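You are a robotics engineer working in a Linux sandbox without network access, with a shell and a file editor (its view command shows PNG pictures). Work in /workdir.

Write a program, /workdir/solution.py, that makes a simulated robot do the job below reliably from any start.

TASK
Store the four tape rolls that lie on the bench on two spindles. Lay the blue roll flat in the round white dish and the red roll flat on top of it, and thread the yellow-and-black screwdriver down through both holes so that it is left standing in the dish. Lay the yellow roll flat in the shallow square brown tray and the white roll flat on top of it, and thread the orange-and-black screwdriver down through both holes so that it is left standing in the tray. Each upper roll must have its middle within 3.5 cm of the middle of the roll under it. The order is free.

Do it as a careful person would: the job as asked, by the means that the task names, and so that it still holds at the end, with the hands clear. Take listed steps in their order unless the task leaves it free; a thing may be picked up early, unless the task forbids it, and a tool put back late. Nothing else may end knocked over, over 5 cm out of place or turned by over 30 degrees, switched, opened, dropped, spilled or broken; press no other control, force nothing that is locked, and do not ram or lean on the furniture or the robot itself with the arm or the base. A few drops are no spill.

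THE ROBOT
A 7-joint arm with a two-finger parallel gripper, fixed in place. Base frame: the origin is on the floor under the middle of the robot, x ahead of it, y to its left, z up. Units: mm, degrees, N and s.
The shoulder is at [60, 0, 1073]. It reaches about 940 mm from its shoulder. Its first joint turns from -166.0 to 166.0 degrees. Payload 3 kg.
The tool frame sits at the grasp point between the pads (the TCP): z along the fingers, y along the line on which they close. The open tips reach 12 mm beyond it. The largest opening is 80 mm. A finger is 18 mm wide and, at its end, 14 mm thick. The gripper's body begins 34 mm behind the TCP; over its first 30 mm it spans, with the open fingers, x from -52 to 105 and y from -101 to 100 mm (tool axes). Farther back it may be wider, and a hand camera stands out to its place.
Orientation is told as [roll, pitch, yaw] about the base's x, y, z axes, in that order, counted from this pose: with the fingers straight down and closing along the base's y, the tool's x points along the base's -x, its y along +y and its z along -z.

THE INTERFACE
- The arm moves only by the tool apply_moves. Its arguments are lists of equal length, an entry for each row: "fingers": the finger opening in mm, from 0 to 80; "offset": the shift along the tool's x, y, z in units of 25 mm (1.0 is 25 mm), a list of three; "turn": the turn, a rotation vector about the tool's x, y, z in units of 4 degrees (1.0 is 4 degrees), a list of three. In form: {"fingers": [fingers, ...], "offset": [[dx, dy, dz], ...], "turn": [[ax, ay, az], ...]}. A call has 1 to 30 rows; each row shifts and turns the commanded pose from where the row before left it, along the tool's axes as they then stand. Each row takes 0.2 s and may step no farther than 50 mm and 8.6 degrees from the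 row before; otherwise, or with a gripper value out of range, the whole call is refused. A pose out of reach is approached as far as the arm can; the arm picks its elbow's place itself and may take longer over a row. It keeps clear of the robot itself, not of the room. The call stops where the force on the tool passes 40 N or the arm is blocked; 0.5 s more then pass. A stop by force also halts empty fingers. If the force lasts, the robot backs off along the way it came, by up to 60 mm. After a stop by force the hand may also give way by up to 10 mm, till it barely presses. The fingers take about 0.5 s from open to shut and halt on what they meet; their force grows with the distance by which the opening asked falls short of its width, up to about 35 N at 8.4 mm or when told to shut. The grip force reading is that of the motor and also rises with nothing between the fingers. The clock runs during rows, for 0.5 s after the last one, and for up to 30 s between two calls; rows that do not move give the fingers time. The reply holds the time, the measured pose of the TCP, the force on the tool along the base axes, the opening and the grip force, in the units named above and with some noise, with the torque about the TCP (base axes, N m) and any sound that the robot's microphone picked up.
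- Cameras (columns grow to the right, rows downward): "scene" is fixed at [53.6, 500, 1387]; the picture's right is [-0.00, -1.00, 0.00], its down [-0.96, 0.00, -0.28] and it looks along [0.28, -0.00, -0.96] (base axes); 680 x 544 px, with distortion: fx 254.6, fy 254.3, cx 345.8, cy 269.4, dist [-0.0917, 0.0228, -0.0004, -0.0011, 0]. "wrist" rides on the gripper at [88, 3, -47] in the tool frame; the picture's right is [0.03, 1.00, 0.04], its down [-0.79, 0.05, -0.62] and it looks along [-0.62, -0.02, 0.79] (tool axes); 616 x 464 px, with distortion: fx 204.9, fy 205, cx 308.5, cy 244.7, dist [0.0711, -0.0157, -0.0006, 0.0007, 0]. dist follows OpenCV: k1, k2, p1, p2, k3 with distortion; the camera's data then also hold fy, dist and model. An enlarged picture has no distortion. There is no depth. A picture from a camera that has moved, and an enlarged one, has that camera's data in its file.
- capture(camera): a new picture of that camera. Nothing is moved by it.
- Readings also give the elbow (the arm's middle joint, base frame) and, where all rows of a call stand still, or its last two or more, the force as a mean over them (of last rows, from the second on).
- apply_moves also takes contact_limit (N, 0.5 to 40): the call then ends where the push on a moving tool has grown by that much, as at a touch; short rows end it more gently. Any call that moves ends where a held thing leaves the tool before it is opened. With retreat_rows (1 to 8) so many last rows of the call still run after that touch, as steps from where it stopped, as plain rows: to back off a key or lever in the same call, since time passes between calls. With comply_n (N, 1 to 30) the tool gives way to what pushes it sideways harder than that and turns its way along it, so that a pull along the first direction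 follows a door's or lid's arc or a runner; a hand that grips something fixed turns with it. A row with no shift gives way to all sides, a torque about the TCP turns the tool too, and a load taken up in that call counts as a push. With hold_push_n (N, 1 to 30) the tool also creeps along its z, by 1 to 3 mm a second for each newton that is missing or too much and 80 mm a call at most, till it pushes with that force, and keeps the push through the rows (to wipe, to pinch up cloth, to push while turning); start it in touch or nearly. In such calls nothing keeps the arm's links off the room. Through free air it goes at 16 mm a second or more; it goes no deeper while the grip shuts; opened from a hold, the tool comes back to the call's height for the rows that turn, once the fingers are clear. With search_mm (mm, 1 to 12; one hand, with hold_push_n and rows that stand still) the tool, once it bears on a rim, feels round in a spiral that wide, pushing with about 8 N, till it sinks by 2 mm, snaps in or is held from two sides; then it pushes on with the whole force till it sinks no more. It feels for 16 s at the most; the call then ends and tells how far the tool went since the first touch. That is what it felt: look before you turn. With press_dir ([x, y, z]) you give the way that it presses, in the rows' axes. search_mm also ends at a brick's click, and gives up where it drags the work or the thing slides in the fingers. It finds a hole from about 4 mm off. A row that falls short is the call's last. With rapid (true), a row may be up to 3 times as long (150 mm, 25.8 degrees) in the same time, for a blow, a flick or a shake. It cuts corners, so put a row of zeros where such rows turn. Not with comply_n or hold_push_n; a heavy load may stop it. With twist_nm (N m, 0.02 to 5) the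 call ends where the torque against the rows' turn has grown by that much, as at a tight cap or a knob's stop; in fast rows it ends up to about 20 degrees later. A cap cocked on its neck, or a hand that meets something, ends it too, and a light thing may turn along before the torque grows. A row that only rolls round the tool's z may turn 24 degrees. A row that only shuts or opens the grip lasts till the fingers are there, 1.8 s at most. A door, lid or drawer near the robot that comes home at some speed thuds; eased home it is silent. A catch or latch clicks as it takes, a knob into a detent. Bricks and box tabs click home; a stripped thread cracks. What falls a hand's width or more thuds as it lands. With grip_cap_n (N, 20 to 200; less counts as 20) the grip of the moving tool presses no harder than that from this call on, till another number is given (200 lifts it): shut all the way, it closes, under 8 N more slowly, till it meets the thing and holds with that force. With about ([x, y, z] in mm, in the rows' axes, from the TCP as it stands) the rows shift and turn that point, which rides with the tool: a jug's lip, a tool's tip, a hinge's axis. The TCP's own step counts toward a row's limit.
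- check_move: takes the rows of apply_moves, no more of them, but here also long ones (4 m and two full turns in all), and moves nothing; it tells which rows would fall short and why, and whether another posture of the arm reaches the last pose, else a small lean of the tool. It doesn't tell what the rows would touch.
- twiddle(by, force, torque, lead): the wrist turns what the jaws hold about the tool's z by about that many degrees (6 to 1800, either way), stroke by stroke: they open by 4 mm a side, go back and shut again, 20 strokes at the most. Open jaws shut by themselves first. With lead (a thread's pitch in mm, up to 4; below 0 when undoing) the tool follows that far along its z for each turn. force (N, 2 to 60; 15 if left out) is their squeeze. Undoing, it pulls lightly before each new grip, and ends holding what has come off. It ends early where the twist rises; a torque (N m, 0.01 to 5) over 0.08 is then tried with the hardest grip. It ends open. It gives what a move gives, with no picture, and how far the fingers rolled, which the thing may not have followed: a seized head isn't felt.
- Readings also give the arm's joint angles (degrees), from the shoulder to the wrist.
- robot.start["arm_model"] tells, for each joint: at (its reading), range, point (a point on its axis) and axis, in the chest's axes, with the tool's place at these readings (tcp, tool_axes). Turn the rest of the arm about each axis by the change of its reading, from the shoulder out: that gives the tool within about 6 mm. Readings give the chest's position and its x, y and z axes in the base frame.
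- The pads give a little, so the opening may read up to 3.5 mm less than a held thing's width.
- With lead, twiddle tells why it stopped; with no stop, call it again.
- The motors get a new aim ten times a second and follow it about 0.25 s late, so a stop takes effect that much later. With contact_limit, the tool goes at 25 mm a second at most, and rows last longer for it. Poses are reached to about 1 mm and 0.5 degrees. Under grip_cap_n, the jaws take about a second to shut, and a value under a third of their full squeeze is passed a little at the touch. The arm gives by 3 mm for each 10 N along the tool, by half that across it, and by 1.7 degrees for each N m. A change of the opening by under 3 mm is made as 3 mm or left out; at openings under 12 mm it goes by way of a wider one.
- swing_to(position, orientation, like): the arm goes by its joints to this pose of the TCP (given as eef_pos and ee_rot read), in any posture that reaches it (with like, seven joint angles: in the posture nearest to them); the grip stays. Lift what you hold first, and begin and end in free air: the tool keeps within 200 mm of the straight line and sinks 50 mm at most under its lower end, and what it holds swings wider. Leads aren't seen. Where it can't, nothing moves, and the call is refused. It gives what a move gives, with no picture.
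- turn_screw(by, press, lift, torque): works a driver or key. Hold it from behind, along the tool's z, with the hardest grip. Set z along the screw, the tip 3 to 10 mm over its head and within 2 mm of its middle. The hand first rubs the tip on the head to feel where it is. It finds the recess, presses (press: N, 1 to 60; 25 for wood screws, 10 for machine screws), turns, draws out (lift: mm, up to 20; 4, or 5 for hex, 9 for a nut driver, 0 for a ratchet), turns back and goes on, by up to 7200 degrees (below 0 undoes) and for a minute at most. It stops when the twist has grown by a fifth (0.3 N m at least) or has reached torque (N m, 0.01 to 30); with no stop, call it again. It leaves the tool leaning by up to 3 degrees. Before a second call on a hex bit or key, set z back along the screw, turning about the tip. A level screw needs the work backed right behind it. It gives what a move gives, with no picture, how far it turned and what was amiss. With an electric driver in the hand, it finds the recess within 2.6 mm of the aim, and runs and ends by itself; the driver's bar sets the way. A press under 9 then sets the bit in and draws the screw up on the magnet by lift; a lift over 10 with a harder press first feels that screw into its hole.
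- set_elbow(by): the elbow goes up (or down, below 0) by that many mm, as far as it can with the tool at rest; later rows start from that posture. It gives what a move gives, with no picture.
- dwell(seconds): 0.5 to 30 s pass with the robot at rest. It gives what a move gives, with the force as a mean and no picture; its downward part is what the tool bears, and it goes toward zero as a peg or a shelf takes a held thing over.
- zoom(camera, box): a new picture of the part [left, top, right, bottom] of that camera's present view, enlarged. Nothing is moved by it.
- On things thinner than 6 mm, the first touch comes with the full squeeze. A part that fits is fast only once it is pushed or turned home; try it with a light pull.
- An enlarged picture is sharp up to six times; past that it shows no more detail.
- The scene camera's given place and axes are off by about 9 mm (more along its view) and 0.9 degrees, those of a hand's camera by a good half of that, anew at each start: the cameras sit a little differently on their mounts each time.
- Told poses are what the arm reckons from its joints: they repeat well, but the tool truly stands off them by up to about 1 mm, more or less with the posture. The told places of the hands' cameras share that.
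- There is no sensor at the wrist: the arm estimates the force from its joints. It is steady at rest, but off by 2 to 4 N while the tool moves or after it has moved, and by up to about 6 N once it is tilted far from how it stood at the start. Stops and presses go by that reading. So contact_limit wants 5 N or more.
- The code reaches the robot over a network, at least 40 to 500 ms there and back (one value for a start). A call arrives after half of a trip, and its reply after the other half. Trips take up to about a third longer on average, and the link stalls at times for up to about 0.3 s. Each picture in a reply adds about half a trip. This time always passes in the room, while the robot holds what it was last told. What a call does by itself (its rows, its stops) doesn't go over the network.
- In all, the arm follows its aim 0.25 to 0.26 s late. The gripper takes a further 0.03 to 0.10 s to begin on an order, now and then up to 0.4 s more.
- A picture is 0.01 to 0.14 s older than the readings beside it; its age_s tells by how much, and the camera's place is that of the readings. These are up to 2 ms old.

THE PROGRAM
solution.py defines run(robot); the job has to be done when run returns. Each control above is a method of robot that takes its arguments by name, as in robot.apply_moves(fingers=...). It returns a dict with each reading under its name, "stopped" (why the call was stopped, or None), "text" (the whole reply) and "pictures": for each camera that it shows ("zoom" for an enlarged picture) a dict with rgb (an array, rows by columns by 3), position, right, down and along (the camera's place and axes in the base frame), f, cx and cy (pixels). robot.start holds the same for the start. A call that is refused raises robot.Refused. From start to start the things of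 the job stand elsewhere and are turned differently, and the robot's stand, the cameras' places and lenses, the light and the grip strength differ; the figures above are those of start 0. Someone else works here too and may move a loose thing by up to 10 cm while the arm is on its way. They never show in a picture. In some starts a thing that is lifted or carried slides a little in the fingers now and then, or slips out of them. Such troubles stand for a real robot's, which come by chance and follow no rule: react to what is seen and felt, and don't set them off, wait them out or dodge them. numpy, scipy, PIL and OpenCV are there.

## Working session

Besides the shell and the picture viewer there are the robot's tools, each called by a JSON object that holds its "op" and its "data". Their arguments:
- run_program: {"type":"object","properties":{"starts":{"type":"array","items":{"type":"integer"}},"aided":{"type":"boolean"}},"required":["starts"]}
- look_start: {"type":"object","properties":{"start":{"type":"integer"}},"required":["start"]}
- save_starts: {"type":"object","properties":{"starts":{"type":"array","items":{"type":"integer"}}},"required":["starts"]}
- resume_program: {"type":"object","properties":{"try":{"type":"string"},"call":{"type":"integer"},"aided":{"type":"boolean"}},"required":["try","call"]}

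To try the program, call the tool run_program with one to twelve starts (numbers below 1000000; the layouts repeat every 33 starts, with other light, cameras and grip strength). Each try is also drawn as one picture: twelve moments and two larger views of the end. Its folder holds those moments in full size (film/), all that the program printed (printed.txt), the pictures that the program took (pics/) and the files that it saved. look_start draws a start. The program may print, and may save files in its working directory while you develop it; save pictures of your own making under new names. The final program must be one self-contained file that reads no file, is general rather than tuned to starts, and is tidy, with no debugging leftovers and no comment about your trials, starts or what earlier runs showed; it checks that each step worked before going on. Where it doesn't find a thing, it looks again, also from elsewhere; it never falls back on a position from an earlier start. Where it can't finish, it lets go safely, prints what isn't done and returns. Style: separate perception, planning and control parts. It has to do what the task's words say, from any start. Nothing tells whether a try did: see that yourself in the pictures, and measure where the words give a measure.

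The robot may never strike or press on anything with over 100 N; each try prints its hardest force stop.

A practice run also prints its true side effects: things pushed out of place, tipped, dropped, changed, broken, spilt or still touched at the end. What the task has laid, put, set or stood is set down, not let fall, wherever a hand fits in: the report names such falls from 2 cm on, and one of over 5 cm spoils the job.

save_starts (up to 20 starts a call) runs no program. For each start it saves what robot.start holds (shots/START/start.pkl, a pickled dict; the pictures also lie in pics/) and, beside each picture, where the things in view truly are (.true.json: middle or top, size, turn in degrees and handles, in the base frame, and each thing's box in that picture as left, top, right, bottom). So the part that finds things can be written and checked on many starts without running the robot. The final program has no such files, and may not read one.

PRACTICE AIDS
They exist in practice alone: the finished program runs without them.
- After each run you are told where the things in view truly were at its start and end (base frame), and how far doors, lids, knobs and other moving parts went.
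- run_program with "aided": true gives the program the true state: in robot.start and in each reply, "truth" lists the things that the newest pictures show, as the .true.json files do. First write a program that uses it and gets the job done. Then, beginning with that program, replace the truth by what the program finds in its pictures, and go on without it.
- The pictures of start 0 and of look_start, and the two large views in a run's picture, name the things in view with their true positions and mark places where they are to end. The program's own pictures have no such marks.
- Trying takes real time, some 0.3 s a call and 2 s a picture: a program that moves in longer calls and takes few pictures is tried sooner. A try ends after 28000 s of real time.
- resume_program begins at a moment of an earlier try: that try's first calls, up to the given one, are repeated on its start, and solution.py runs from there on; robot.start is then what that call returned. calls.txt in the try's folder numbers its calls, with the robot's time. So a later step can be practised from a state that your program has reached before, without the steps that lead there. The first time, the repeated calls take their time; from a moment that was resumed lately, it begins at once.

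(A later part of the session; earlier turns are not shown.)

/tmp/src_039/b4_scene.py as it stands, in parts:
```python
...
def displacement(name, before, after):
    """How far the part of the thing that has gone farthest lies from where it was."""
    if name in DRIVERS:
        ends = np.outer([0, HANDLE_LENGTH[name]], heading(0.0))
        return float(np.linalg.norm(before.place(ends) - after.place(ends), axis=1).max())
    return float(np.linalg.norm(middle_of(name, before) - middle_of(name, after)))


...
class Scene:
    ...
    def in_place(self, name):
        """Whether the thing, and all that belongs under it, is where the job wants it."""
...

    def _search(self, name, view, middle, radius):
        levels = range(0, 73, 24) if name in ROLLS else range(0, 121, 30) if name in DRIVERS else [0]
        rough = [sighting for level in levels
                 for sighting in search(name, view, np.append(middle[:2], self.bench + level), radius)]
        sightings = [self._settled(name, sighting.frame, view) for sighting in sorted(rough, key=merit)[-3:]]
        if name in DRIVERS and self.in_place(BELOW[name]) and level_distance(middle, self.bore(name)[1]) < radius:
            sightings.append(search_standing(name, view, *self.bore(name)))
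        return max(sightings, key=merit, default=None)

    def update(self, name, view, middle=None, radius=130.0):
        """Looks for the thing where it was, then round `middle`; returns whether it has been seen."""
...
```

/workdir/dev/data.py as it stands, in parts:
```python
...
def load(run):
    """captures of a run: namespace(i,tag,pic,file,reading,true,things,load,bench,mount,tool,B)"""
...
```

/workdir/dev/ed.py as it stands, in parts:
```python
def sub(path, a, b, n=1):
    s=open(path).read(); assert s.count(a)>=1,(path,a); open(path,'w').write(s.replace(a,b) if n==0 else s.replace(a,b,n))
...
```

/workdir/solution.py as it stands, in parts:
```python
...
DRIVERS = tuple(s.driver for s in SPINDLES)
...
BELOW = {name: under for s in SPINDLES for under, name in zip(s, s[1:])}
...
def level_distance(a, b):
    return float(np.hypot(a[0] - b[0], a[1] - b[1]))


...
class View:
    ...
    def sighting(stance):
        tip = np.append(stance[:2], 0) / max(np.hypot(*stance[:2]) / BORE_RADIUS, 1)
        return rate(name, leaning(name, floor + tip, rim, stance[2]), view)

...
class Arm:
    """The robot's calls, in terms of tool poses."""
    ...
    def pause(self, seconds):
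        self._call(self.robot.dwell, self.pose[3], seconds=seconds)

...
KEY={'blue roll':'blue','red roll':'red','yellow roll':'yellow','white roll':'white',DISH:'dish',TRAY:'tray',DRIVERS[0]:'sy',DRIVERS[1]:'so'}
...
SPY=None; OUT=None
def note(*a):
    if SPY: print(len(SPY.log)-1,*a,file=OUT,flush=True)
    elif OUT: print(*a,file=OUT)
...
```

View /workdir/view/s.png

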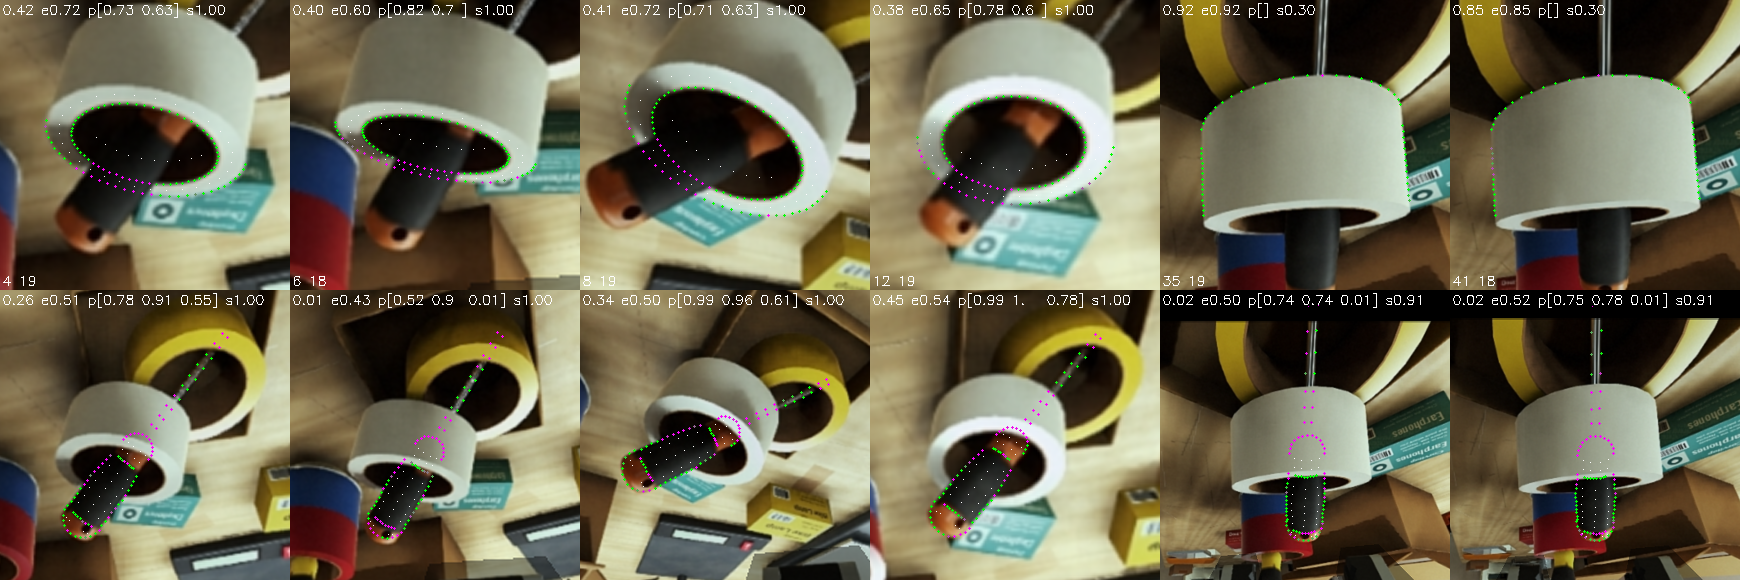

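```bash
cd /workdir && python3 - <<'E'
import sys; sys.path.insert(0,'dev')
from ed import *
p='src/b4_scene.py'
sub(p,"""        if name in DRIVERS and self.in_place(BELOW[name]) and level_distance(middle""","""        sightings = [sighting for sighting in sightings if not self._occupied(name, sighting.frame)]
        if name in DRIVERS and self.in_place(BELOW[name]) and level_distance(middle""")
sub(p,"    def _search(self, name","""    def _occupied(self, name, frame):
        \"\"\"Whether another thing of this kind is known to be there; glare can lend it a false colour.\"\"\"
        return any(other != name and other in self.things and displacement(name, self.things[other], frame) < 20
                   for other in (ROLLS if name in ROLLS else ()))

    def _search(self, name""")
sub(p,"another thing of this kind is known to be there; glare can lend it a false colour","another roll is known to be where this one seems to be; glare can lend it a false colour")
E
cat > dev/drops.py <<'E'

# test wrapper: opens the fingers at a random row of a carry
_real_apply=Arm._apply; _drop={}
def _dropping_apply(self,poses,**o):
    if not _drop: _drop.update(rng=np.random.default_rng(int(abs(self.pose[:3]).sum()*10)+SALT),plan={},n=0)
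    if self.load and len(poses)>3:
        name=self.load.name; rng=_drop['rng']
        if name not in _drop['plan']: _drop['plan'][name]=int(rng.uniform(8,48 if name in ROLLS else 80)) if rng.random()<RATE else 10**6
        k=_drop['plan'][name]; _drop['plan'][name]-=len(poses)
        if 0<=k<len(poses):
            _drop['plan'][name]=10**6
            if k: _real_apply(self,poses[:k],**o)
            self.opening=self.width+8; _real_apply(self,poses[k:k+3]); note('DROP',name,self.pose.round())
            self.opening=0.; _real_apply(self,[self.pose]*3); self.pause(1.)
            note('LANDED',{k:SPY.t[KEY[name]].get(k) for k in('centre','yaw','tilt')}); return 'dropped'
    return _real_apply(self,poses,**o)
Arm._apply=_dropping_apply
E
sh dev/build.sh; cat dev/drops.py >> solution.py; echo 'SALT=1; RATE=0.45' >> solution.py; cat dev/sm.py | head -30
```

```text
import sys,re,glob,pickle; sys.path.insert(0,'/workdir/dev')
import numpy as np,S
for run in sorted((r for a in sys.argv[1:] for r in glob.glob('/workdir/runs/'+a+'*')),key=lambda r:(r.split('/')[-1][:3],int(r.split('start')[1]))):
    T=open(run+'/dev.txt').read().split('\n'); end=[l for l in T if ' END ' in l][0]; d=eval(end[end.index('{'):end.index('}')+1])
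    k=[i for i,l in enumerate(T) if ' calib ' in l]; k=k[0] if k else 0
    errs=[(np.abs(np.array(m.group(1).split(),float)).max(),l) for l in T[k:] if ' seen ' in l and (m:=re.search(r'err \[(.*?)\]',l))]
    costs=[(float(re.search(r'cost (\S+)',l).group(1)),l) for l in T if ' plan ' in l]
    o=run.split('/')[-1]+' calls '+end.split()[0]+' marks '+T[k].split()[2]+' dB'+end.split('err')[-1]
    if d: o+=' off %s tilt %s %s'%([round(S.level_distance(d[a][0],d[b][0])) for a,b in(('blue','dish'),('red','blue'),('yellow','tray'),('white','yellow'))],d['sy'][1],d['so'][1])
    print(o)
    ev=[l[:110] for l in T if re.search('SETBACK|SLIP|Trace|Error| width',l) or (' stopped ' in l and '_thread/feel' not in l)]
    no=[l.split()[0]+':'+S.KEY[' '.join(l.split()[2:4])] for l in T if 'NONE' in l]
    if no: ev.append('NONE '+' '.join(no[:14]))
    big=['%s:%s=%.0f'%(l.split()[0],S.KEY[' '.join(l.split()[2:4])],e) for e,l in errs if e>5]
    if big: ev.append('ERR '+' '.join(big[:10]))
    big=['%s:%s=%.0f'%(l.split()[0],re.search('plan (.*) cost',l).group(1).replace('the ','').replace('screwdriver','sd'),c) for c,l in costs if c>300]
    if big: ev.append('COST '+', '.join(big[:8]))
    for l in ev[:12]: print('    ',l)
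```

{"op": "run_program", "data": {"starts": [100,102,103,104,105,106,108,109], "aided": true}}

```text
start 100: the program ran to its end; ended at 353 s after 194 calls; force stops 0; side effects: tape x20 doesn't lie flat; parcel tape roll was let fall 2 cm into its place; picture: runs/052_start100/film.png
truly, at the start (base frame, mm): parcel tape roll middle [669.0, 240.0, 848.0], turned -143.0 degrees; trinket dish middle [630.0, 433.0, 836.0], turned 130.0 degrees; parcel tape roll middle [803.0, 127.0, 848.0], turned -20.0 degrees; flat screwdriver middle [263.0, 667.0, 839.0], turned -120.0 degrees; trinket dish top [630.0, 433.0, 832.0], turned 130.0 degrees; parcel tape roll middle [338.0, 600.0, 848.0], turned -162.0 degrees; brown tray top [485.0, 495.0, 827.0], turned -136.0 degrees; parcel tape roll middle [829.0, 368.0, 848.0], turned 136.0 degrees; cross screwdriver middle [189.0, 834.0, 839.0], turned 107.0 degrees; tray middle [485.0, 495.0, 839.0], turned -136.0 degrees; bike lamp box middle [525.0, 722.0, 846.0], turned -13.0 degrees; earphones box middle [645.0, 636.0, 841.0], turned -44.0 degrees; postal scale tare button middle [381.0, 808.0, 853.0], slid to -0.0 (shut 0.0, open 3.0)
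truly, at the end (base frame, mm): parcel tape roll middle [630.0, 433.0, 872.0], turned 106.0 degrees; trinket dish middle [630.0, 433.0, 836.0], turned 131.0 degrees; parcel tape roll middle [584.0, 453.0, 931.0], turned -30.0 degrees; flat screwdriver middle [263.0, 667.0, 839.0], turned -120.0 degrees; parcel tape roll middle [485.0, 495.0, 852.0], turned 144.0 degrees; parcel tape roll middle [486.0, 492.0, 900.0], turned 136.0 degrees; cross screwdriver middle [516.0, 489.0, 930.0], turned 176.0 degrees; tray middle [485.0, 495.0, 839.0], turned -136.0 degrees
truly, parts that move: postal scale tare button slides from 0 (shut) to 3 (open) mm: -0 at the start, -0 to -0 on the way, -0 at the end; order carton front flap turns from 0 (shut) to 170 (open) degrees: 147.3 at the start, 147.3 to 147.3 on the way, 147.3 at the end; order carton left flap turns from 0 (shut) to 170 (open) degrees: 149.7 at the start, 149.7 to 149.7 on the way, 149.7 at the end; order carton right flap turns from 0 (shut) to 170 (open) degrees: 128.2 at the start, 128.2 to 128.2 on the way, 128.2 at the end; barcode scanner power switch turns from -10 (shut) to 10 (open) degrees: -10 at the start, -10 to -10 on the way, -10 at the end; postal scale power switch turns from -10 (shut) to 10 (open) degrees: -10 at the start, -10 to -10 on the way, -10 at the end
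Setback: something is in the way of the blue roll.
Setback: the red roll has slipped out of the fingers.
Setback: there is no clear way to grip the red roll.
Setback: there is no clear way to grip the red roll.
Setback: there is no clear way to grip the red roll.
Setback: there is no clear way to grip the red roll.
Setback: there is no clear way to grip the red roll.
Setback: there is no clear way to grip the red roll.
Setback: there is no clear way to grip the red roll.
Setback: there is no clear way to grip the red roll.
Setback: there is no clear way to grip the red roll.
Not in place: red roll, yellow screwdriver.

start 102: the program ran to its end; ended at 429 s after 227 calls; force stops 0; side effects: tape x19 tipped; tape x19 doesn't lie flat; picture: runs/052_start102/film.png
truly, at the start (base frame, mm): parcel tape roll middle [504.0, 228.0, 850.0], turned 149.0 degrees; trinket dish middle [588.0, 409.0, 838.0], turned -60.0 degrees; parcel tape roll middle [701.0, 78.0, 850.0], turned 93.0 degrees; flat screwdriver middle [204.0, 633.0, 842.0], turned -151.0 degrees; trinket dish top [588.0, 409.0, 834.0], turned -60.0 degrees; parcel tape roll middle [249.0, 499.0, 850.0], turned 123.0 degrees; brown tray top [424.0, 468.0, 830.0], turned -125.0 degrees; parcel tape roll middle [795.0, 311.0, 850.0], turned -38.0 degrees; cross screwdriver middle [126.0, 742.0, 842.0], turned 114.0 degrees; tray middle [424.0, 468.0, 841.0], turned -125.0 degrees; order carton front flap middle [822.0, 416.0, 978.0], turned to 140.5 degrees (shut 0.0, open 170.0)
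truly, at the end (base frame, mm): parcel tape roll middle [582.0, 435.0, 874.0], turned 139.0 degrees; trinket dish middle [588.0, 409.0, 838.0], turned -60.0 degrees; parcel tape roll middle [561.0, 228.0, 850.0], turned 48.0 degrees; flat screwdriver middle [204.0, 633.0, 842.0], turned -151.0 degrees; trinket dish top [588.0, 409.0, 834.0], turned -60.0 degrees; parcel tape roll middle [425.0, 469.0, 854.0], turned 139.0 degrees; brown tray top [424.0, 468.0, 830.0], turned -125.0 degrees; parcel tape roll middle [493.0, 357.0, 877.0], turned -33.0 degrees; cross screwdriver middle [126.0, 742.0, 842.0], turned 114.0 degrees
truly, parts that move: order carton front flap turns from 0 (shut) to 170 (open) degrees: 140.5 at the start, 140.5 to 140.5 on the way, 140.5 at the end; order carton left flap turns from 0 (shut) to 170 (open) degrees: 130.9 at the start, 130.9 to 130.9 on the way, 130.9 at the end; barcode scanner power switch turns from -10 (shut) to 10 (open) degrees: -10 at the start, -10 to -10 on the way, -10 at the end; postal scale tare button slides from 0 (shut) to 3 (open) mm: -0 at the start, -0 to -0 on the way, -0 at the end; postal scale power switch turns from -10 (shut) to 10 (open) degrees: -10 at the start, -10 to -10 on the way, -10 at the end
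Setback: the blue roll has slipped out of the fingers.
Setback: the blue roll has slipped out of the fingers.
Setback: the white roll has slipped out of the fingers.
Setback: there is no clear way to grip the white roll.
Setback: there is no clear way to grip the white roll.
Setback: there is no clear way to grip the white roll.
Setback: there is no clear way to grip the white roll.
Setback: there is no clear way to grip the white roll.
Setback: there is no clear way to grip the white roll.
Setback: there is no clear way to grip the white roll.
Setback: there is no clear way to grip the white roll.
Setback: there is no clear way to grip the white roll.
Setback: the blue roll is no longer in its place.
Setback: there is no clear way to grip the white roll.
Setback: there is no clear way to grip the white roll.
Setback: there is no clear way to grip the white roll.
Setback: there is no clear way to grip the white roll.
Setback: there is no clear way to grip the white roll.
Setback: there is no clear way to grip the white roll.
Setback: there is no clear way to grip the white roll.
Setback: the white dish is nowhere to be seen.
Not in place: blue roll, white roll, red roll, yellow screwdriver, orange screwdriver.

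start 103: the program ran to its end; ended at 428 s after 191 calls; force stops 0; side effects: none; picture: runs/052_start103/film.png
truly, at the start (base frame, mm): parcel tape roll middle [655.0, 232.0, 838.0], turned -118.0 degrees; trinket dish middle [647.0, 408.0, 826.0], turned -131.0 degrees; parcel tape roll middle [851.0, 90.0, 838.0], turned 19.0 degrees; flat screwdriver middle [277.0, 711.0, 830.0], turned -130.0 degrees; trinket dish top [647.0, 408.0, 822.0], turned -131.0 degrees; parcel tape roll middle [345.0, 574.0, 838.0], turned -39.0 degrees; brown tray top [502.0, 515.0, 818.0], turned -135.0 degrees; parcel tape roll middle [796.0, 286.0, 838.0], turned 30.0 degrees; cross screwdriver middle [205.0, 868.0, 830.0], turned 173.0 degrees; tray middle [502.0, 515.0, 829.0], turned -135.0 degrees
truly, at the end (base frame, mm): parcel tape roll middle [646.0, 408.0, 862.0], turned -58.0 degrees; trinket dish middle [647.0, 408.0, 826.0], turned -131.0 degrees; parcel tape roll middle [649.0, 409.0, 910.0], turned 19.0 degrees; flat screwdriver middle [667.0, 411.0, 929.0], turned -169.0 degrees; parcel tape roll middle [501.0, 516.0, 842.0], turned -134.0 degrees; brown tray top [501.0, 515.0, 818.0], turned -135.0 degrees; parcel tape roll middle [504.0, 513.0, 890.0], turned 30.0 degrees; cross screwdriver middle [527.0, 495.0, 921.0], turned 146.0 degrees
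truly, parts that move: order carton front flap turns from 0 (shut) to 170 (open) degrees: 169.6 at the start, 169.6 to 169.6 on the way, 169.6 at the end; order carton right flap turns from 0 (shut) to 170 (open) degrees: 160.8 at the start, 160.8 to 160.8 on the way, 160.8 at the end; order carton left flap turns from 0 (shut) to 170 (open) degrees: 158.5 at the start, 158.5 to 158.5 on the way, 158.5 at the end; postal scale tare button slides from 0 (shut) to 3 (open) mm: -0 at the start, -0 to -0 on the way, -0 at the end; barcode scanner power switch turns from -10 (shut) to 10 (open) degrees: -10 at the start, -10 to -10 on the way, -10 at the end; postal scale power switch turns from -10 (shut) to 10 (open) degrees: -10 at the start, -10 to -10 on the way, -10 at the end; label printer print button slides from 0 (shut) to 3 (open) mm: -0 at the start, -0 to -0 on the way, -0 at the end
Both spindles are complete.

start 104: the program ran to its end; ended at 365 s after 174 calls; force stops 0; side effects: none; picture: runs/052_start104/film.png
truly, at the start (base frame, mm): parcel tape roll middle [593.0, -352.0, 845.0], turned 157.0 degrees; trinket dish middle [750.0, -215.0, 833.0], turned -7.0 degrees; parcel tape roll middle [567.0, -528.0, 845.0], turned -172.0 degrees; flat screwdriver middle [722.0, 237.0, 836.0], turned 169.0 degrees; trinket dish top [750.0, -215.0, 829.0], turned -7.0 degrees; parcel tape roll middle [650.0, 123.0, 845.0], turned 67.0 degrees; brown tray top [727.0, -58.0, 824.0], turned 170.0 degrees; parcel tape roll middle [780.0, -380.0, 845.0], turned -163.0 degrees; cross screwdriver middle [727.0, 359.0, 836.0], turned -44.0 degrees; tray middle [727.0, -58.0, 836.0], turned 170.0 degrees
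truly, at the end (base frame, mm): parcel tape roll middle [752.0, -211.0, 869.0], turned -166.0 degrees; trinket dish middle [750.0, -215.0, 833.0], turned -7.0 degrees; parcel tape roll middle [753.0, -212.0, 917.0], turned -77.0 degrees; flat screwdriver middle [764.0, -227.0, 935.0], turned 131.0 degrees; parcel tape roll middle [727.0, -58.0, 849.0], turned 41.0 degrees; parcel tape roll middle [729.0, -55.0, 897.0], turned -147.0 degrees; cross screwdriver middle [744.0, -29.0, 927.0], turned -117.0 degrees; tray middle [727.0, -58.0, 836.0], turned 170.0 degrees
truly, parts that move: order carton front flap turns from 0 (shut) to 170 (open) degrees: 156.8 at the start, 156.8 to 156.8 on the way, 156.8 at the end; order carton right flap turns from 0 (shut) to 170 (open) degrees: 131.3 at the start, 131.3 to 131.3 on the way, 131.3 at the end; barcode scanner power switch turns from -10 (shut) to 10 (open) degrees: -10 at the start, -10 to -10 on the way, -10 at the end; order carton left flap turns from 0 (shut) to 170 (open) degrees: 144.8 at the start, 144.8 to 144.8 on the way, 144.8 at the end; postal scale tare button slides from 0 (shut) to 3 (open) mm: -0 at the start, -0 to -0 on the way, -0 at the end; postal scale power switch turns from -10 (shut) to 10 (open) degrees: -10 at the start, -10 to -10 on the way, -10 at the end
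Setback: the white roll has slipped out of the fingers.
Both spindles are complete.

start 105: the program ran to its end; ended at 331 s after 179 calls; force stops 0; side effects: none; picture: runs/052_start105/film.png
truly, at the start (base frame, mm): parcel tape roll middle [572.0, 202.0, 838.0], turned -175.0 degrees; trinket dish middle [520.0, 346.0, 826.0], turned 123.0 degrees; parcel tape roll middle [734.0, 92.0, 838.0], turned 49.0 degrees; flat screwdriver middle [177.0, 638.0, 830.0], turned -139.0 degrees; trinket dish top [520.0, 346.0, 822.0], turned 123.0 degrees; parcel tape roll middle [269.0, 569.0, 838.0], turned -116.0 degrees; brown tray top [398.0, 477.0, 817.0], turned -133.0 degrees; parcel tape roll middle [709.0, 289.0, 838.0], turned -74.0 degrees; cross screwdriver middle [145.0, 822.0, 829.0], turned 128.0 degrees; tray middle [398.0, 477.0, 829.0], turned -133.0 degrees; postal scale tare button middle [320.0, 754.0, 844.0], slid to -0.0 (shut 0.0, open 3.0)
truly, at the end (base frame, mm): parcel tape roll middle [520.0, 347.0, 862.0], turned -170.0 degrees; trinket dish middle [520.0, 346.0, 826.0], turned 123.0 degrees; parcel tape roll middle [520.0, 346.0, 910.0], turned 44.0 degrees; flat screwdriver middle [540.0, 346.0, 929.0], turned -179.0 degrees; parcel tape roll middle [398.0, 479.0, 842.0], turned -111.0 degrees; brown tray top [398.0, 477.0, 817.0], turned -133.0 degrees; parcel tape roll middle [401.0, 477.0, 890.0], turned -67.0 degrees; cross screwdriver middle [430.0, 477.0, 920.0], turned -175.0 degrees; order carton front flap middle [747.0, 531.0, 976.0], turned to 117.4 degrees (shut 0.0, open 170.0)
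truly, parts that move: postal scale tare button slides from 0 (shut) to 3 (open) mm: -0 at the start, -0 to -0 on the way, -0 at the end; order carton front flap turns from 0 (shut) to 170 (open) degrees: 117.4 at the start, 117.4 to 117.4 on the way, 117.4 at the end; order carton right flap turns from 0 (shut) to 170 (open) degrees: 115.4 at the start, 115.4 to 115.4 on the way, 115.4 at the end; order carton left flap turns from 0 (shut) to 170 (open) degrees: 143.9 at the start, 143.9 to 143.9 on the way, 143.9 at the end; postal scale power switch turns from -10 (shut) to 10 (open) degrees: -10 at the start, -10 to -10 on the way, -10 at the end; barcode scanner power switch turns from -10 (shut) to 10 (open) degrees: -10 at the start, -10 to -10 on the way, -10 at the end
Setback: the white roll has slipped out of the fingers.
Both spindles are complete.

start 106: the program ran to its end; ended at 386 s after 207 calls; force stops 0; side effects: flat screwdriver was dropped, not set down; picture: runs/052_start106/film.png
truly, at the start (base frame, mm): parcel tape roll middle [636.0, 263.0, 846.0], turned -147.0 degrees; trinket dish middle [671.0, 455.0, 834.0], turned 164.0 degrees; parcel tape roll middle [828.0, 143.0, 846.0], turned 117.0 degrees; flat screwdriver middle [255.0, 728.0, 838.0], turned -155.0 degrees; trinket dish top [671.0, 455.0, 830.0], turned 164.0 degrees; parcel tape roll middle [315.0, 627.0, 846.0], turned -129.0 degrees; brown tray top [479.0, 564.0, 826.0], turned -128.0 degrees; parcel tape roll middle [794.0, 393.0, 846.0], turned 63.0 degrees; cross screwdriver middle [140.0, 887.0, 838.0], turned 141.0 degrees; tray middle [479.0, 564.0, 837.0], turned -128.0 degrees; postal scale tare button middle [424.0, 801.0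, 852.0], slid to -0.0 (shut 0.0, open 3.0); bike lamp box middle [537.0, 747.0, 845.0], turned -22.0 degrees; earphones box middle [636.0, 638.0, 840.0], turned -110.0 degrees; order carton left flap middle [733.0, 572.0, 955.0], turned to 165.5 degrees (shut 0.0, open 170.0)
truly, at the end (base frame, mm): parcel tape roll middle [671.0, 455.0, 870.0], turned 179.0 degrees; trinket dish middle [671.0, 455.0, 834.0], turned 163.0 degrees; parcel tape roll middle [671.0, 453.0, 918.0], turned 143.0 degrees; flat screwdriver middle [660.0, 435.0, 935.0], turned 71.0 degrees; parcel tape roll middle [481.0, 564.0, 850.0], turned -100.0 degrees; brown tray top [479.0, 564.0, 826.0], turned -129.0 degrees; parcel tape roll middle [482.0, 563.0, 898.0], turned 57.0 degrees; cross screwdriver middle [510.0, 548.0, 929.0], turned 147.0 degrees
truly, parts that move: postal scale tare button slides from 0 (shut) to 3 (open) mm: -0 at the start, -0 to -0 on the way, -0 at the end; order carton left flap turns from 0 (shut) to 170 (open) degrees: 165.5 at the start, 165.5 to 165.5 on the way, 165.5 at the end; order carton front flap turns from 0 (shut) to 170 (open) degrees: 133 at the start, 133 to 133 on the way, 133 at the end; order carton back flap turns from 0 (shut) to 170 (open) degrees: 131.2 at the start, 131.2 to 131.2 on the way, 131.2 at the end; postal scale power switch turns from -10 (shut) to 10 (open) degrees: -10 at the start, -10 to -10 on the way, -10 at the end; barcode scanner power switch turns from -10 (shut) to 10 (open) degrees: -10 at the start, -10 to -10 on the way, -10 at the end
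Setback: the yellow roll has slipped out of the fingers.
Setback: the yellow screwdriver has slipped out of the fingers.
Setback: the orange screwdriver has slipped out of the fingers.
Both spindles are complete.

start 108: the program ran to its end; ended at 454 s after 213 calls; force stops 0; side effects: tape x23 was dropped, not set down; flat screwdriver was dropped, not set down; parcel tape roll was let fall 5 cm into its place; picture: runs/052_start108/film.png
truly, at the start (base frame, mm): parcel tape roll middle [613.0, 219.0, 839.0], turned -118.0 degrees; trinket dish middle [583.0, 364.0, 827.0], turned -121.0 degrees; parcel tape roll middle [783.0, 26.0, 839.0], turned -118.0 degrees; flat screwdriver middle [227.0, 668.0, 830.0], turned -126.0 degrees; trinket dish top [583.0, 364.0, 823.0], turned -121.0 degrees; parcel tape roll middle [253.0, 526.0, 839.0], turned -138.0 degrees; brown tray top [426.0, 451.0, 818.0], turned 104.0 degrees; parcel tape roll middle [713.0, 289.0, 839.0], turned -139.0 degrees; cross screwdriver middle [106.0, 824.0, 830.0], turned 162.0 degrees; tray middle [426.0, 451.0, 830.0], turned 104.0 degrees
truly, at the end (base frame, mm): parcel tape roll middle [592.0, 353.0, 863.0], turned -158.0 degrees; trinket dish middle [583.0, 364.0, 827.0], turned -121.0 degrees; parcel tape roll middle [587.0, 360.0, 911.0], turned 175.0 degrees; flat screwdriver middle [506.0, 515.0, 846.0], turned 135.0 degrees; parcel tape roll middle [426.0, 440.0, 843.0], turned -139.0 degrees; brown tray top [426.0, 451.0, 818.0], turned 104.0 degrees; parcel tape roll middle [427.0, 440.0, 891.0], turned -137.0 degrees; cross screwdriver middle [456.0, 434.0, 918.0], turned 164.0 degrees; order carton front flap middle [752.0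, 395.0, 952.0], turned to 164.3 degrees (shut 0.0, open 170.0); tray middle [426.0, 451.0, 830.0], turned 104.0 degrees; order carton left flap middle [674.0, 587.0, 958.0], turned to 149.2 degrees (shut 0.0, open 170.0)
truly, parts that move: order carton left flap turns from 0 (shut) to 170 (open) degrees: 149.2 at the start, 149.2 to 149.2 on the way, 149.2 at the end; order carton front flap turns from 0 (shut) to 170 (open) degrees: 164.3 at the start, 164.3 to 164.3 on the way, 164.3 at the end; postal scale tare button slides from 0 (shut) to 3 (open) mm: -0 at the start, -0 to -0 on the way, -0 at the end; barcode scanner power switch turns from -10 (shut) to 10 (open) degrees: -10 at the start, -10 to -10 on the way, -10 at the end; order carton back flap turns from 0 (shut) to 170 (open) degrees: 133.7 at the start, 133.7 to 133.7 on the way, 133.7 at the end; postal scale power switch turns from -10 (shut) to 10 (open) degrees: -10 at the start, -10 to -10 on the way, -10 at the end; label printer print button slides from 0 (shut) to 3 (open) mm: -0 at the start, -0 to -0 on the way, -0 at the end
Setback: the blue roll has slipped out of the fingers.
Setback: the yellow roll has slipped out of the fingers.
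Setback: the yellow screwdriver has slipped out of the fingers.
Setback: there is no clear way to reach the yellow screwdriver.
Setback: there is no clear way to reach the yellow screwdriver.
Setback: there is no clear way to reach the yellow screwdriver.
Setback: there is no clear way to reach the yellow screwdriver.
Setback: there is no clear way to reach the yellow screwdriver.
Setback: there is no clear way to reach the yellow screwdriver.
Setback: there is no clear way to reach the yellow screwdriver.
Setback: there is no clear way to reach the yellow screwdriver.
Setback: there is no clear way to reach the yellow screwdriver.
Setback: the orange screwdriver has slipped out of the fingers.
Not in place: yellow screwdriver.

start 109: the program ran to its end; ended at 430 s after 203 calls; force stops 0; side effects: none; picture: runs/052_start109/film.png
truly, at the start (base frame, mm): parcel tape roll middle [563.0, 235.0, 850.0], turned -139.0 degrees; trinket dish middle [590.0, 402.0, 838.0], turned -134.0 degrees; parcel tape roll middle [712.0, 143.0, 850.0], turned 108.0 degrees; flat screwdriver middle [203.0, 691.0, 841.0], turned -156.0 degrees; trinket dish top [590.0, 402.0, 834.0], turned -134.0 degrees; parcel tape roll middle [257.0, 566.0, 850.0], turned 43.0 degrees; brown tray top [417.0, 497.0, 829.0], turned -138.0 degrees; parcel tape roll middle [737.0, 350.0, 850.0], turned 51.0 degrees; cross screwdriver middle [147.0, 742.0, 841.0], turned -130.0 degrees; tray middle [417.0, 497.0, 841.0], turned -138.0 degrees
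truly, at the end (base frame, mm): parcel tape roll middle [589.0, 403.0, 874.0], turned -103.0 degrees; trinket dish middle [590.0, 402.0, 838.0], turned -134.0 degrees; parcel tape roll middle [592.0, 405.0, 922.0], turned 114.0 degrees; flat screwdriver middle [614.0, 402.0, 940.0], turned 149.0 degrees; parcel tape roll middle [417.0, 499.0, 854.0], turned 32.0 degrees; brown tray top [417.0, 497.0, 829.0], turned -138.0 degrees; parcel tape roll middle [420.0, 498.0, 902.0], turned 48.0 degrees; cross screwdriver middle [443.0, 473.0, 932.0], turned 160.0 degrees; tray middle [417.0, 497.0, 841.0], turned -138.0 degrees; order carton front flap middle [755.0, 529.0, 979.0], turned to 138.8 degrees (shut 0.0, open 170.0)
truly, parts that move: order carton front flap turns from 0 (shut) to 170 (open) degrees: 138.8 at the start, 138.8 to 138.8 on the way, 138.8 at the end; order carton right flap turns from 0 (shut) to 170 (open) degrees: 165 at the start, 165 to 165 on the way, 165 at the end; barcode scanner power switch turns from -10 (shut) to 10 (open) degrees: -10 at the start, -10 to -10 on the way, -10 at the end; postal scale tare button slides from 0 (shut) to 3 (open) mm: -0 at the start, -0 to -0 on the way, -0 at the end; postal scale power switch turns from -10 (shut) to 10 (open) degrees: -10 at the start, -10 to -10 on the way, -10 at the end; order carton back flap turns from 0 (shut) to 170 (open) degrees: 113.2 at the start, 113.2 to 113.2 on the way, 113.2 at the end; order carton left flap turns from 0 (shut) to 170 (open) degrees: 158.6 at the start, 158.6 to 158.6 on the way, 158.6 at the end
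Setback: the blue roll has slipped out of the fingers.
Setback: the yellow screwdriver has slipped out of the fingers.
Setback: the orange screwdriver has slipped out of the fingers.
Both spindles are complete.
```

```bash
cd /workdir
for s in 100 102 108; do echo == $s; grep -A1 DROP runs/052_start$s/dev.txt | grep -v '^--' | cut -c1-110; done; grep -B6 -m1 'in the way' runs/052_start100/dev.txt | cut -c1-170;  grep -A8 'DROP red' runs/052_start100/dev.txt | grep -v plan | cut -c1-150; python3 - <<'E'
import cv2,numpy as np,glob
ims=[]
for s in (100,102,108):
    a=cv2.imread(sorted(glob.glob('runs/052_start%d/film/*'%s))[-1]); ims.append(a)
cv2.imwrite('view/s.png',np.hstack(ims))
E
```

```text
== 100
56 DROP blue roll [664. 408. 891.  50.   0.   1.]
58 LANDED {'centre': [630.0, 434.0, 872.0], 'yaw': 102.0, 'tilt': 0}
119 DROP white roll [442. 502. 914.  80.  -0.   0.]
121 LANDED {'centre': [484.0, 492.0, 900.0], 'yaw': 137.0, 'tilt': 0}
135 DROP red roll [594. 446. 973.  50.  -0.   0.]
137 LANDED {'centre': [563.0, 469.0, 936.0], 'yaw': -28.0, 'tilt': 20}
== 102
74 DROP blue roll [575. 312. 939.  21.  -0.   0.]
76 LANDED {'centre': [565.0, 227.0, 850.0], 'yaw': 149.0, 'tilt': 0}
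124 DROP white roll [513. 360. 960. -60.   0.  12.]
126 LANDED {'centre': [493.0, 357.0, 877.0], 'yaw': -33.0, 'tilt': 90}
== 108
56 DROP blue roll [641. 242. 960.  33.  -0.  -8.]
58 LANDED {'centre': [613.0, 219.0, 839.0], 'yaw': -118.0, 'tilt': 0}
92 DROP yellow roll [448. 489. 896. -30.   0.  -0.]
94 LANDED {'centre': [426.0, 440.0, 843.0], 'yaw': -139.0, 'tilt': 0}
149 DROP yellow screwdriver [ 452.  521. 1124.  130.    0.   50.]
151 LANDED {'centre': [506.0, 514.0, 846.0], 'yaw': 135.0, 'tilt': 13}
201 DROP orange screwdriver [ 450.  435. 1038.  170.   -0.   82.]
203 LANDED {'centre': [456.0, 434.0, 918.0], 'yaw': 164.0, 'tilt': 69}
51  plan lay the blue roll cost 13 ok 82/90 [665. 407. 924.  50.   0.   1.] cpu 26
53  held blue roll 0.80 0.60 [ 1.9 43.  34. ] [ 1.9 43.2 34.9] err [0.3 0.1 0.6] tilt 0.4/1 | was err [ 0.5 -0.   1.5] tilt 0.3/1
53  again white dish 0.93 0.72 0.8 best 0.93 0.72
53  seen white dish 0.93 0.72 [630. 433. 824.] err [-0.   0.1  0.4] tilt 0.0/0
56 DROP blue roll [664. 408. 891.  50.   0.   1.]
58 LANDED {'centre': [630.0, 434.0, 872.0], 'yaw': 102.0, 'tilt': 0}
59 SETBACK something is in the way of the blue roll [664. 407. 891.  50.   0.   1.]
135 DROP red roll [594. 446. 973.  50.  -0.   0.]
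137 LANDED {'centre': [563.0, 469.0, 936.0], 'yaw': -28.0, 'tilt': 20}
138 SLIP the red roll has slipped out of the fingers
138 STEP red roll 2
140  seen red roll 0.41 1.00 [596. 498. 873.] err [ 35.9  26.  -39.3] tilt 11.0/20
142  again red roll 0.02 1.0 10.6 best 0.28 0.77
```

View /workdir/view/s.png

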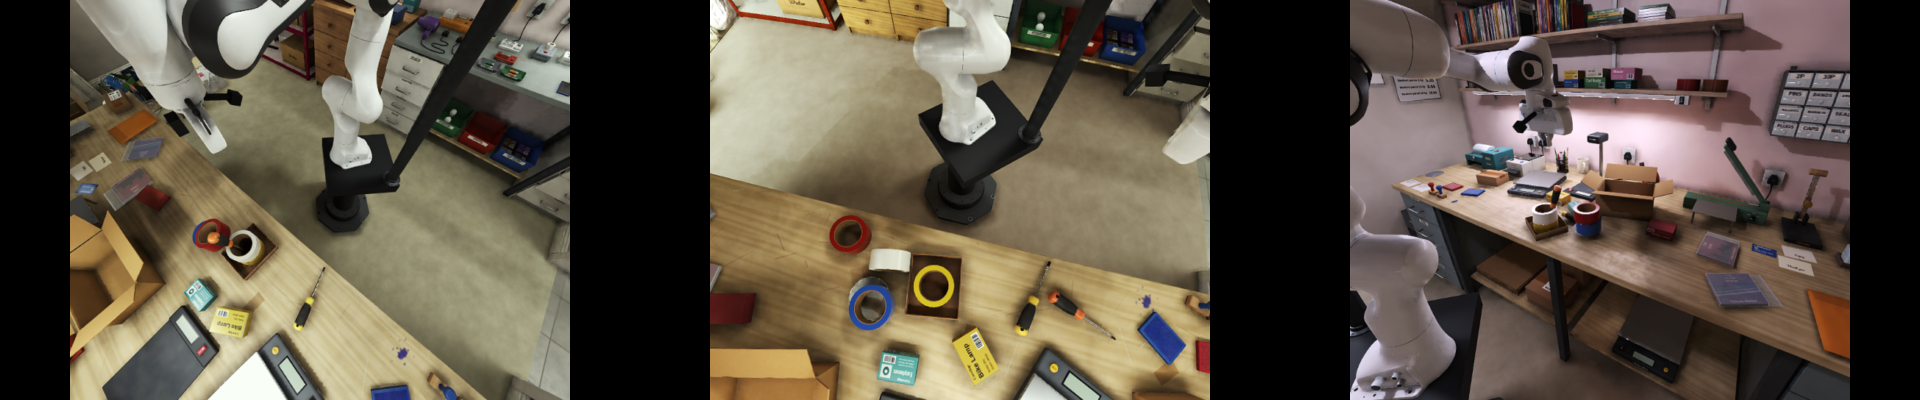

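```bash
cd /workdir && ls && cat dev/final.sh && wc -l src/*
```

```text
__pycache__
dev
pics
runs
shots
solution.py
src
start0
view
cd /workdir; cat src/a_head.py src/b*_*.py src/c_kin.py src/d_plan.py src/e_ctrl.py src/f_job.py | grep -v '#DEV' > solution.py; python -m py_compile solution.py; wc -l solution.py; grep -n 'note\b\|note_seen\|note_plan\|note_held\|traceback\|rate.last' solution.py; awk 'length>120{print FILENAME": "FNR" "length}' solution.py
  160 src/a_head.py
  120 src/b1_view.py
  196 src/b2_shapes.py
  100 src/b3_search.py
  294 src/b4_scene.py
   72 src/c_kin.py
  435 src/d_plan.py
  118 src/e_ctrl.py
  400 src/f_job.py
 1895 total
```

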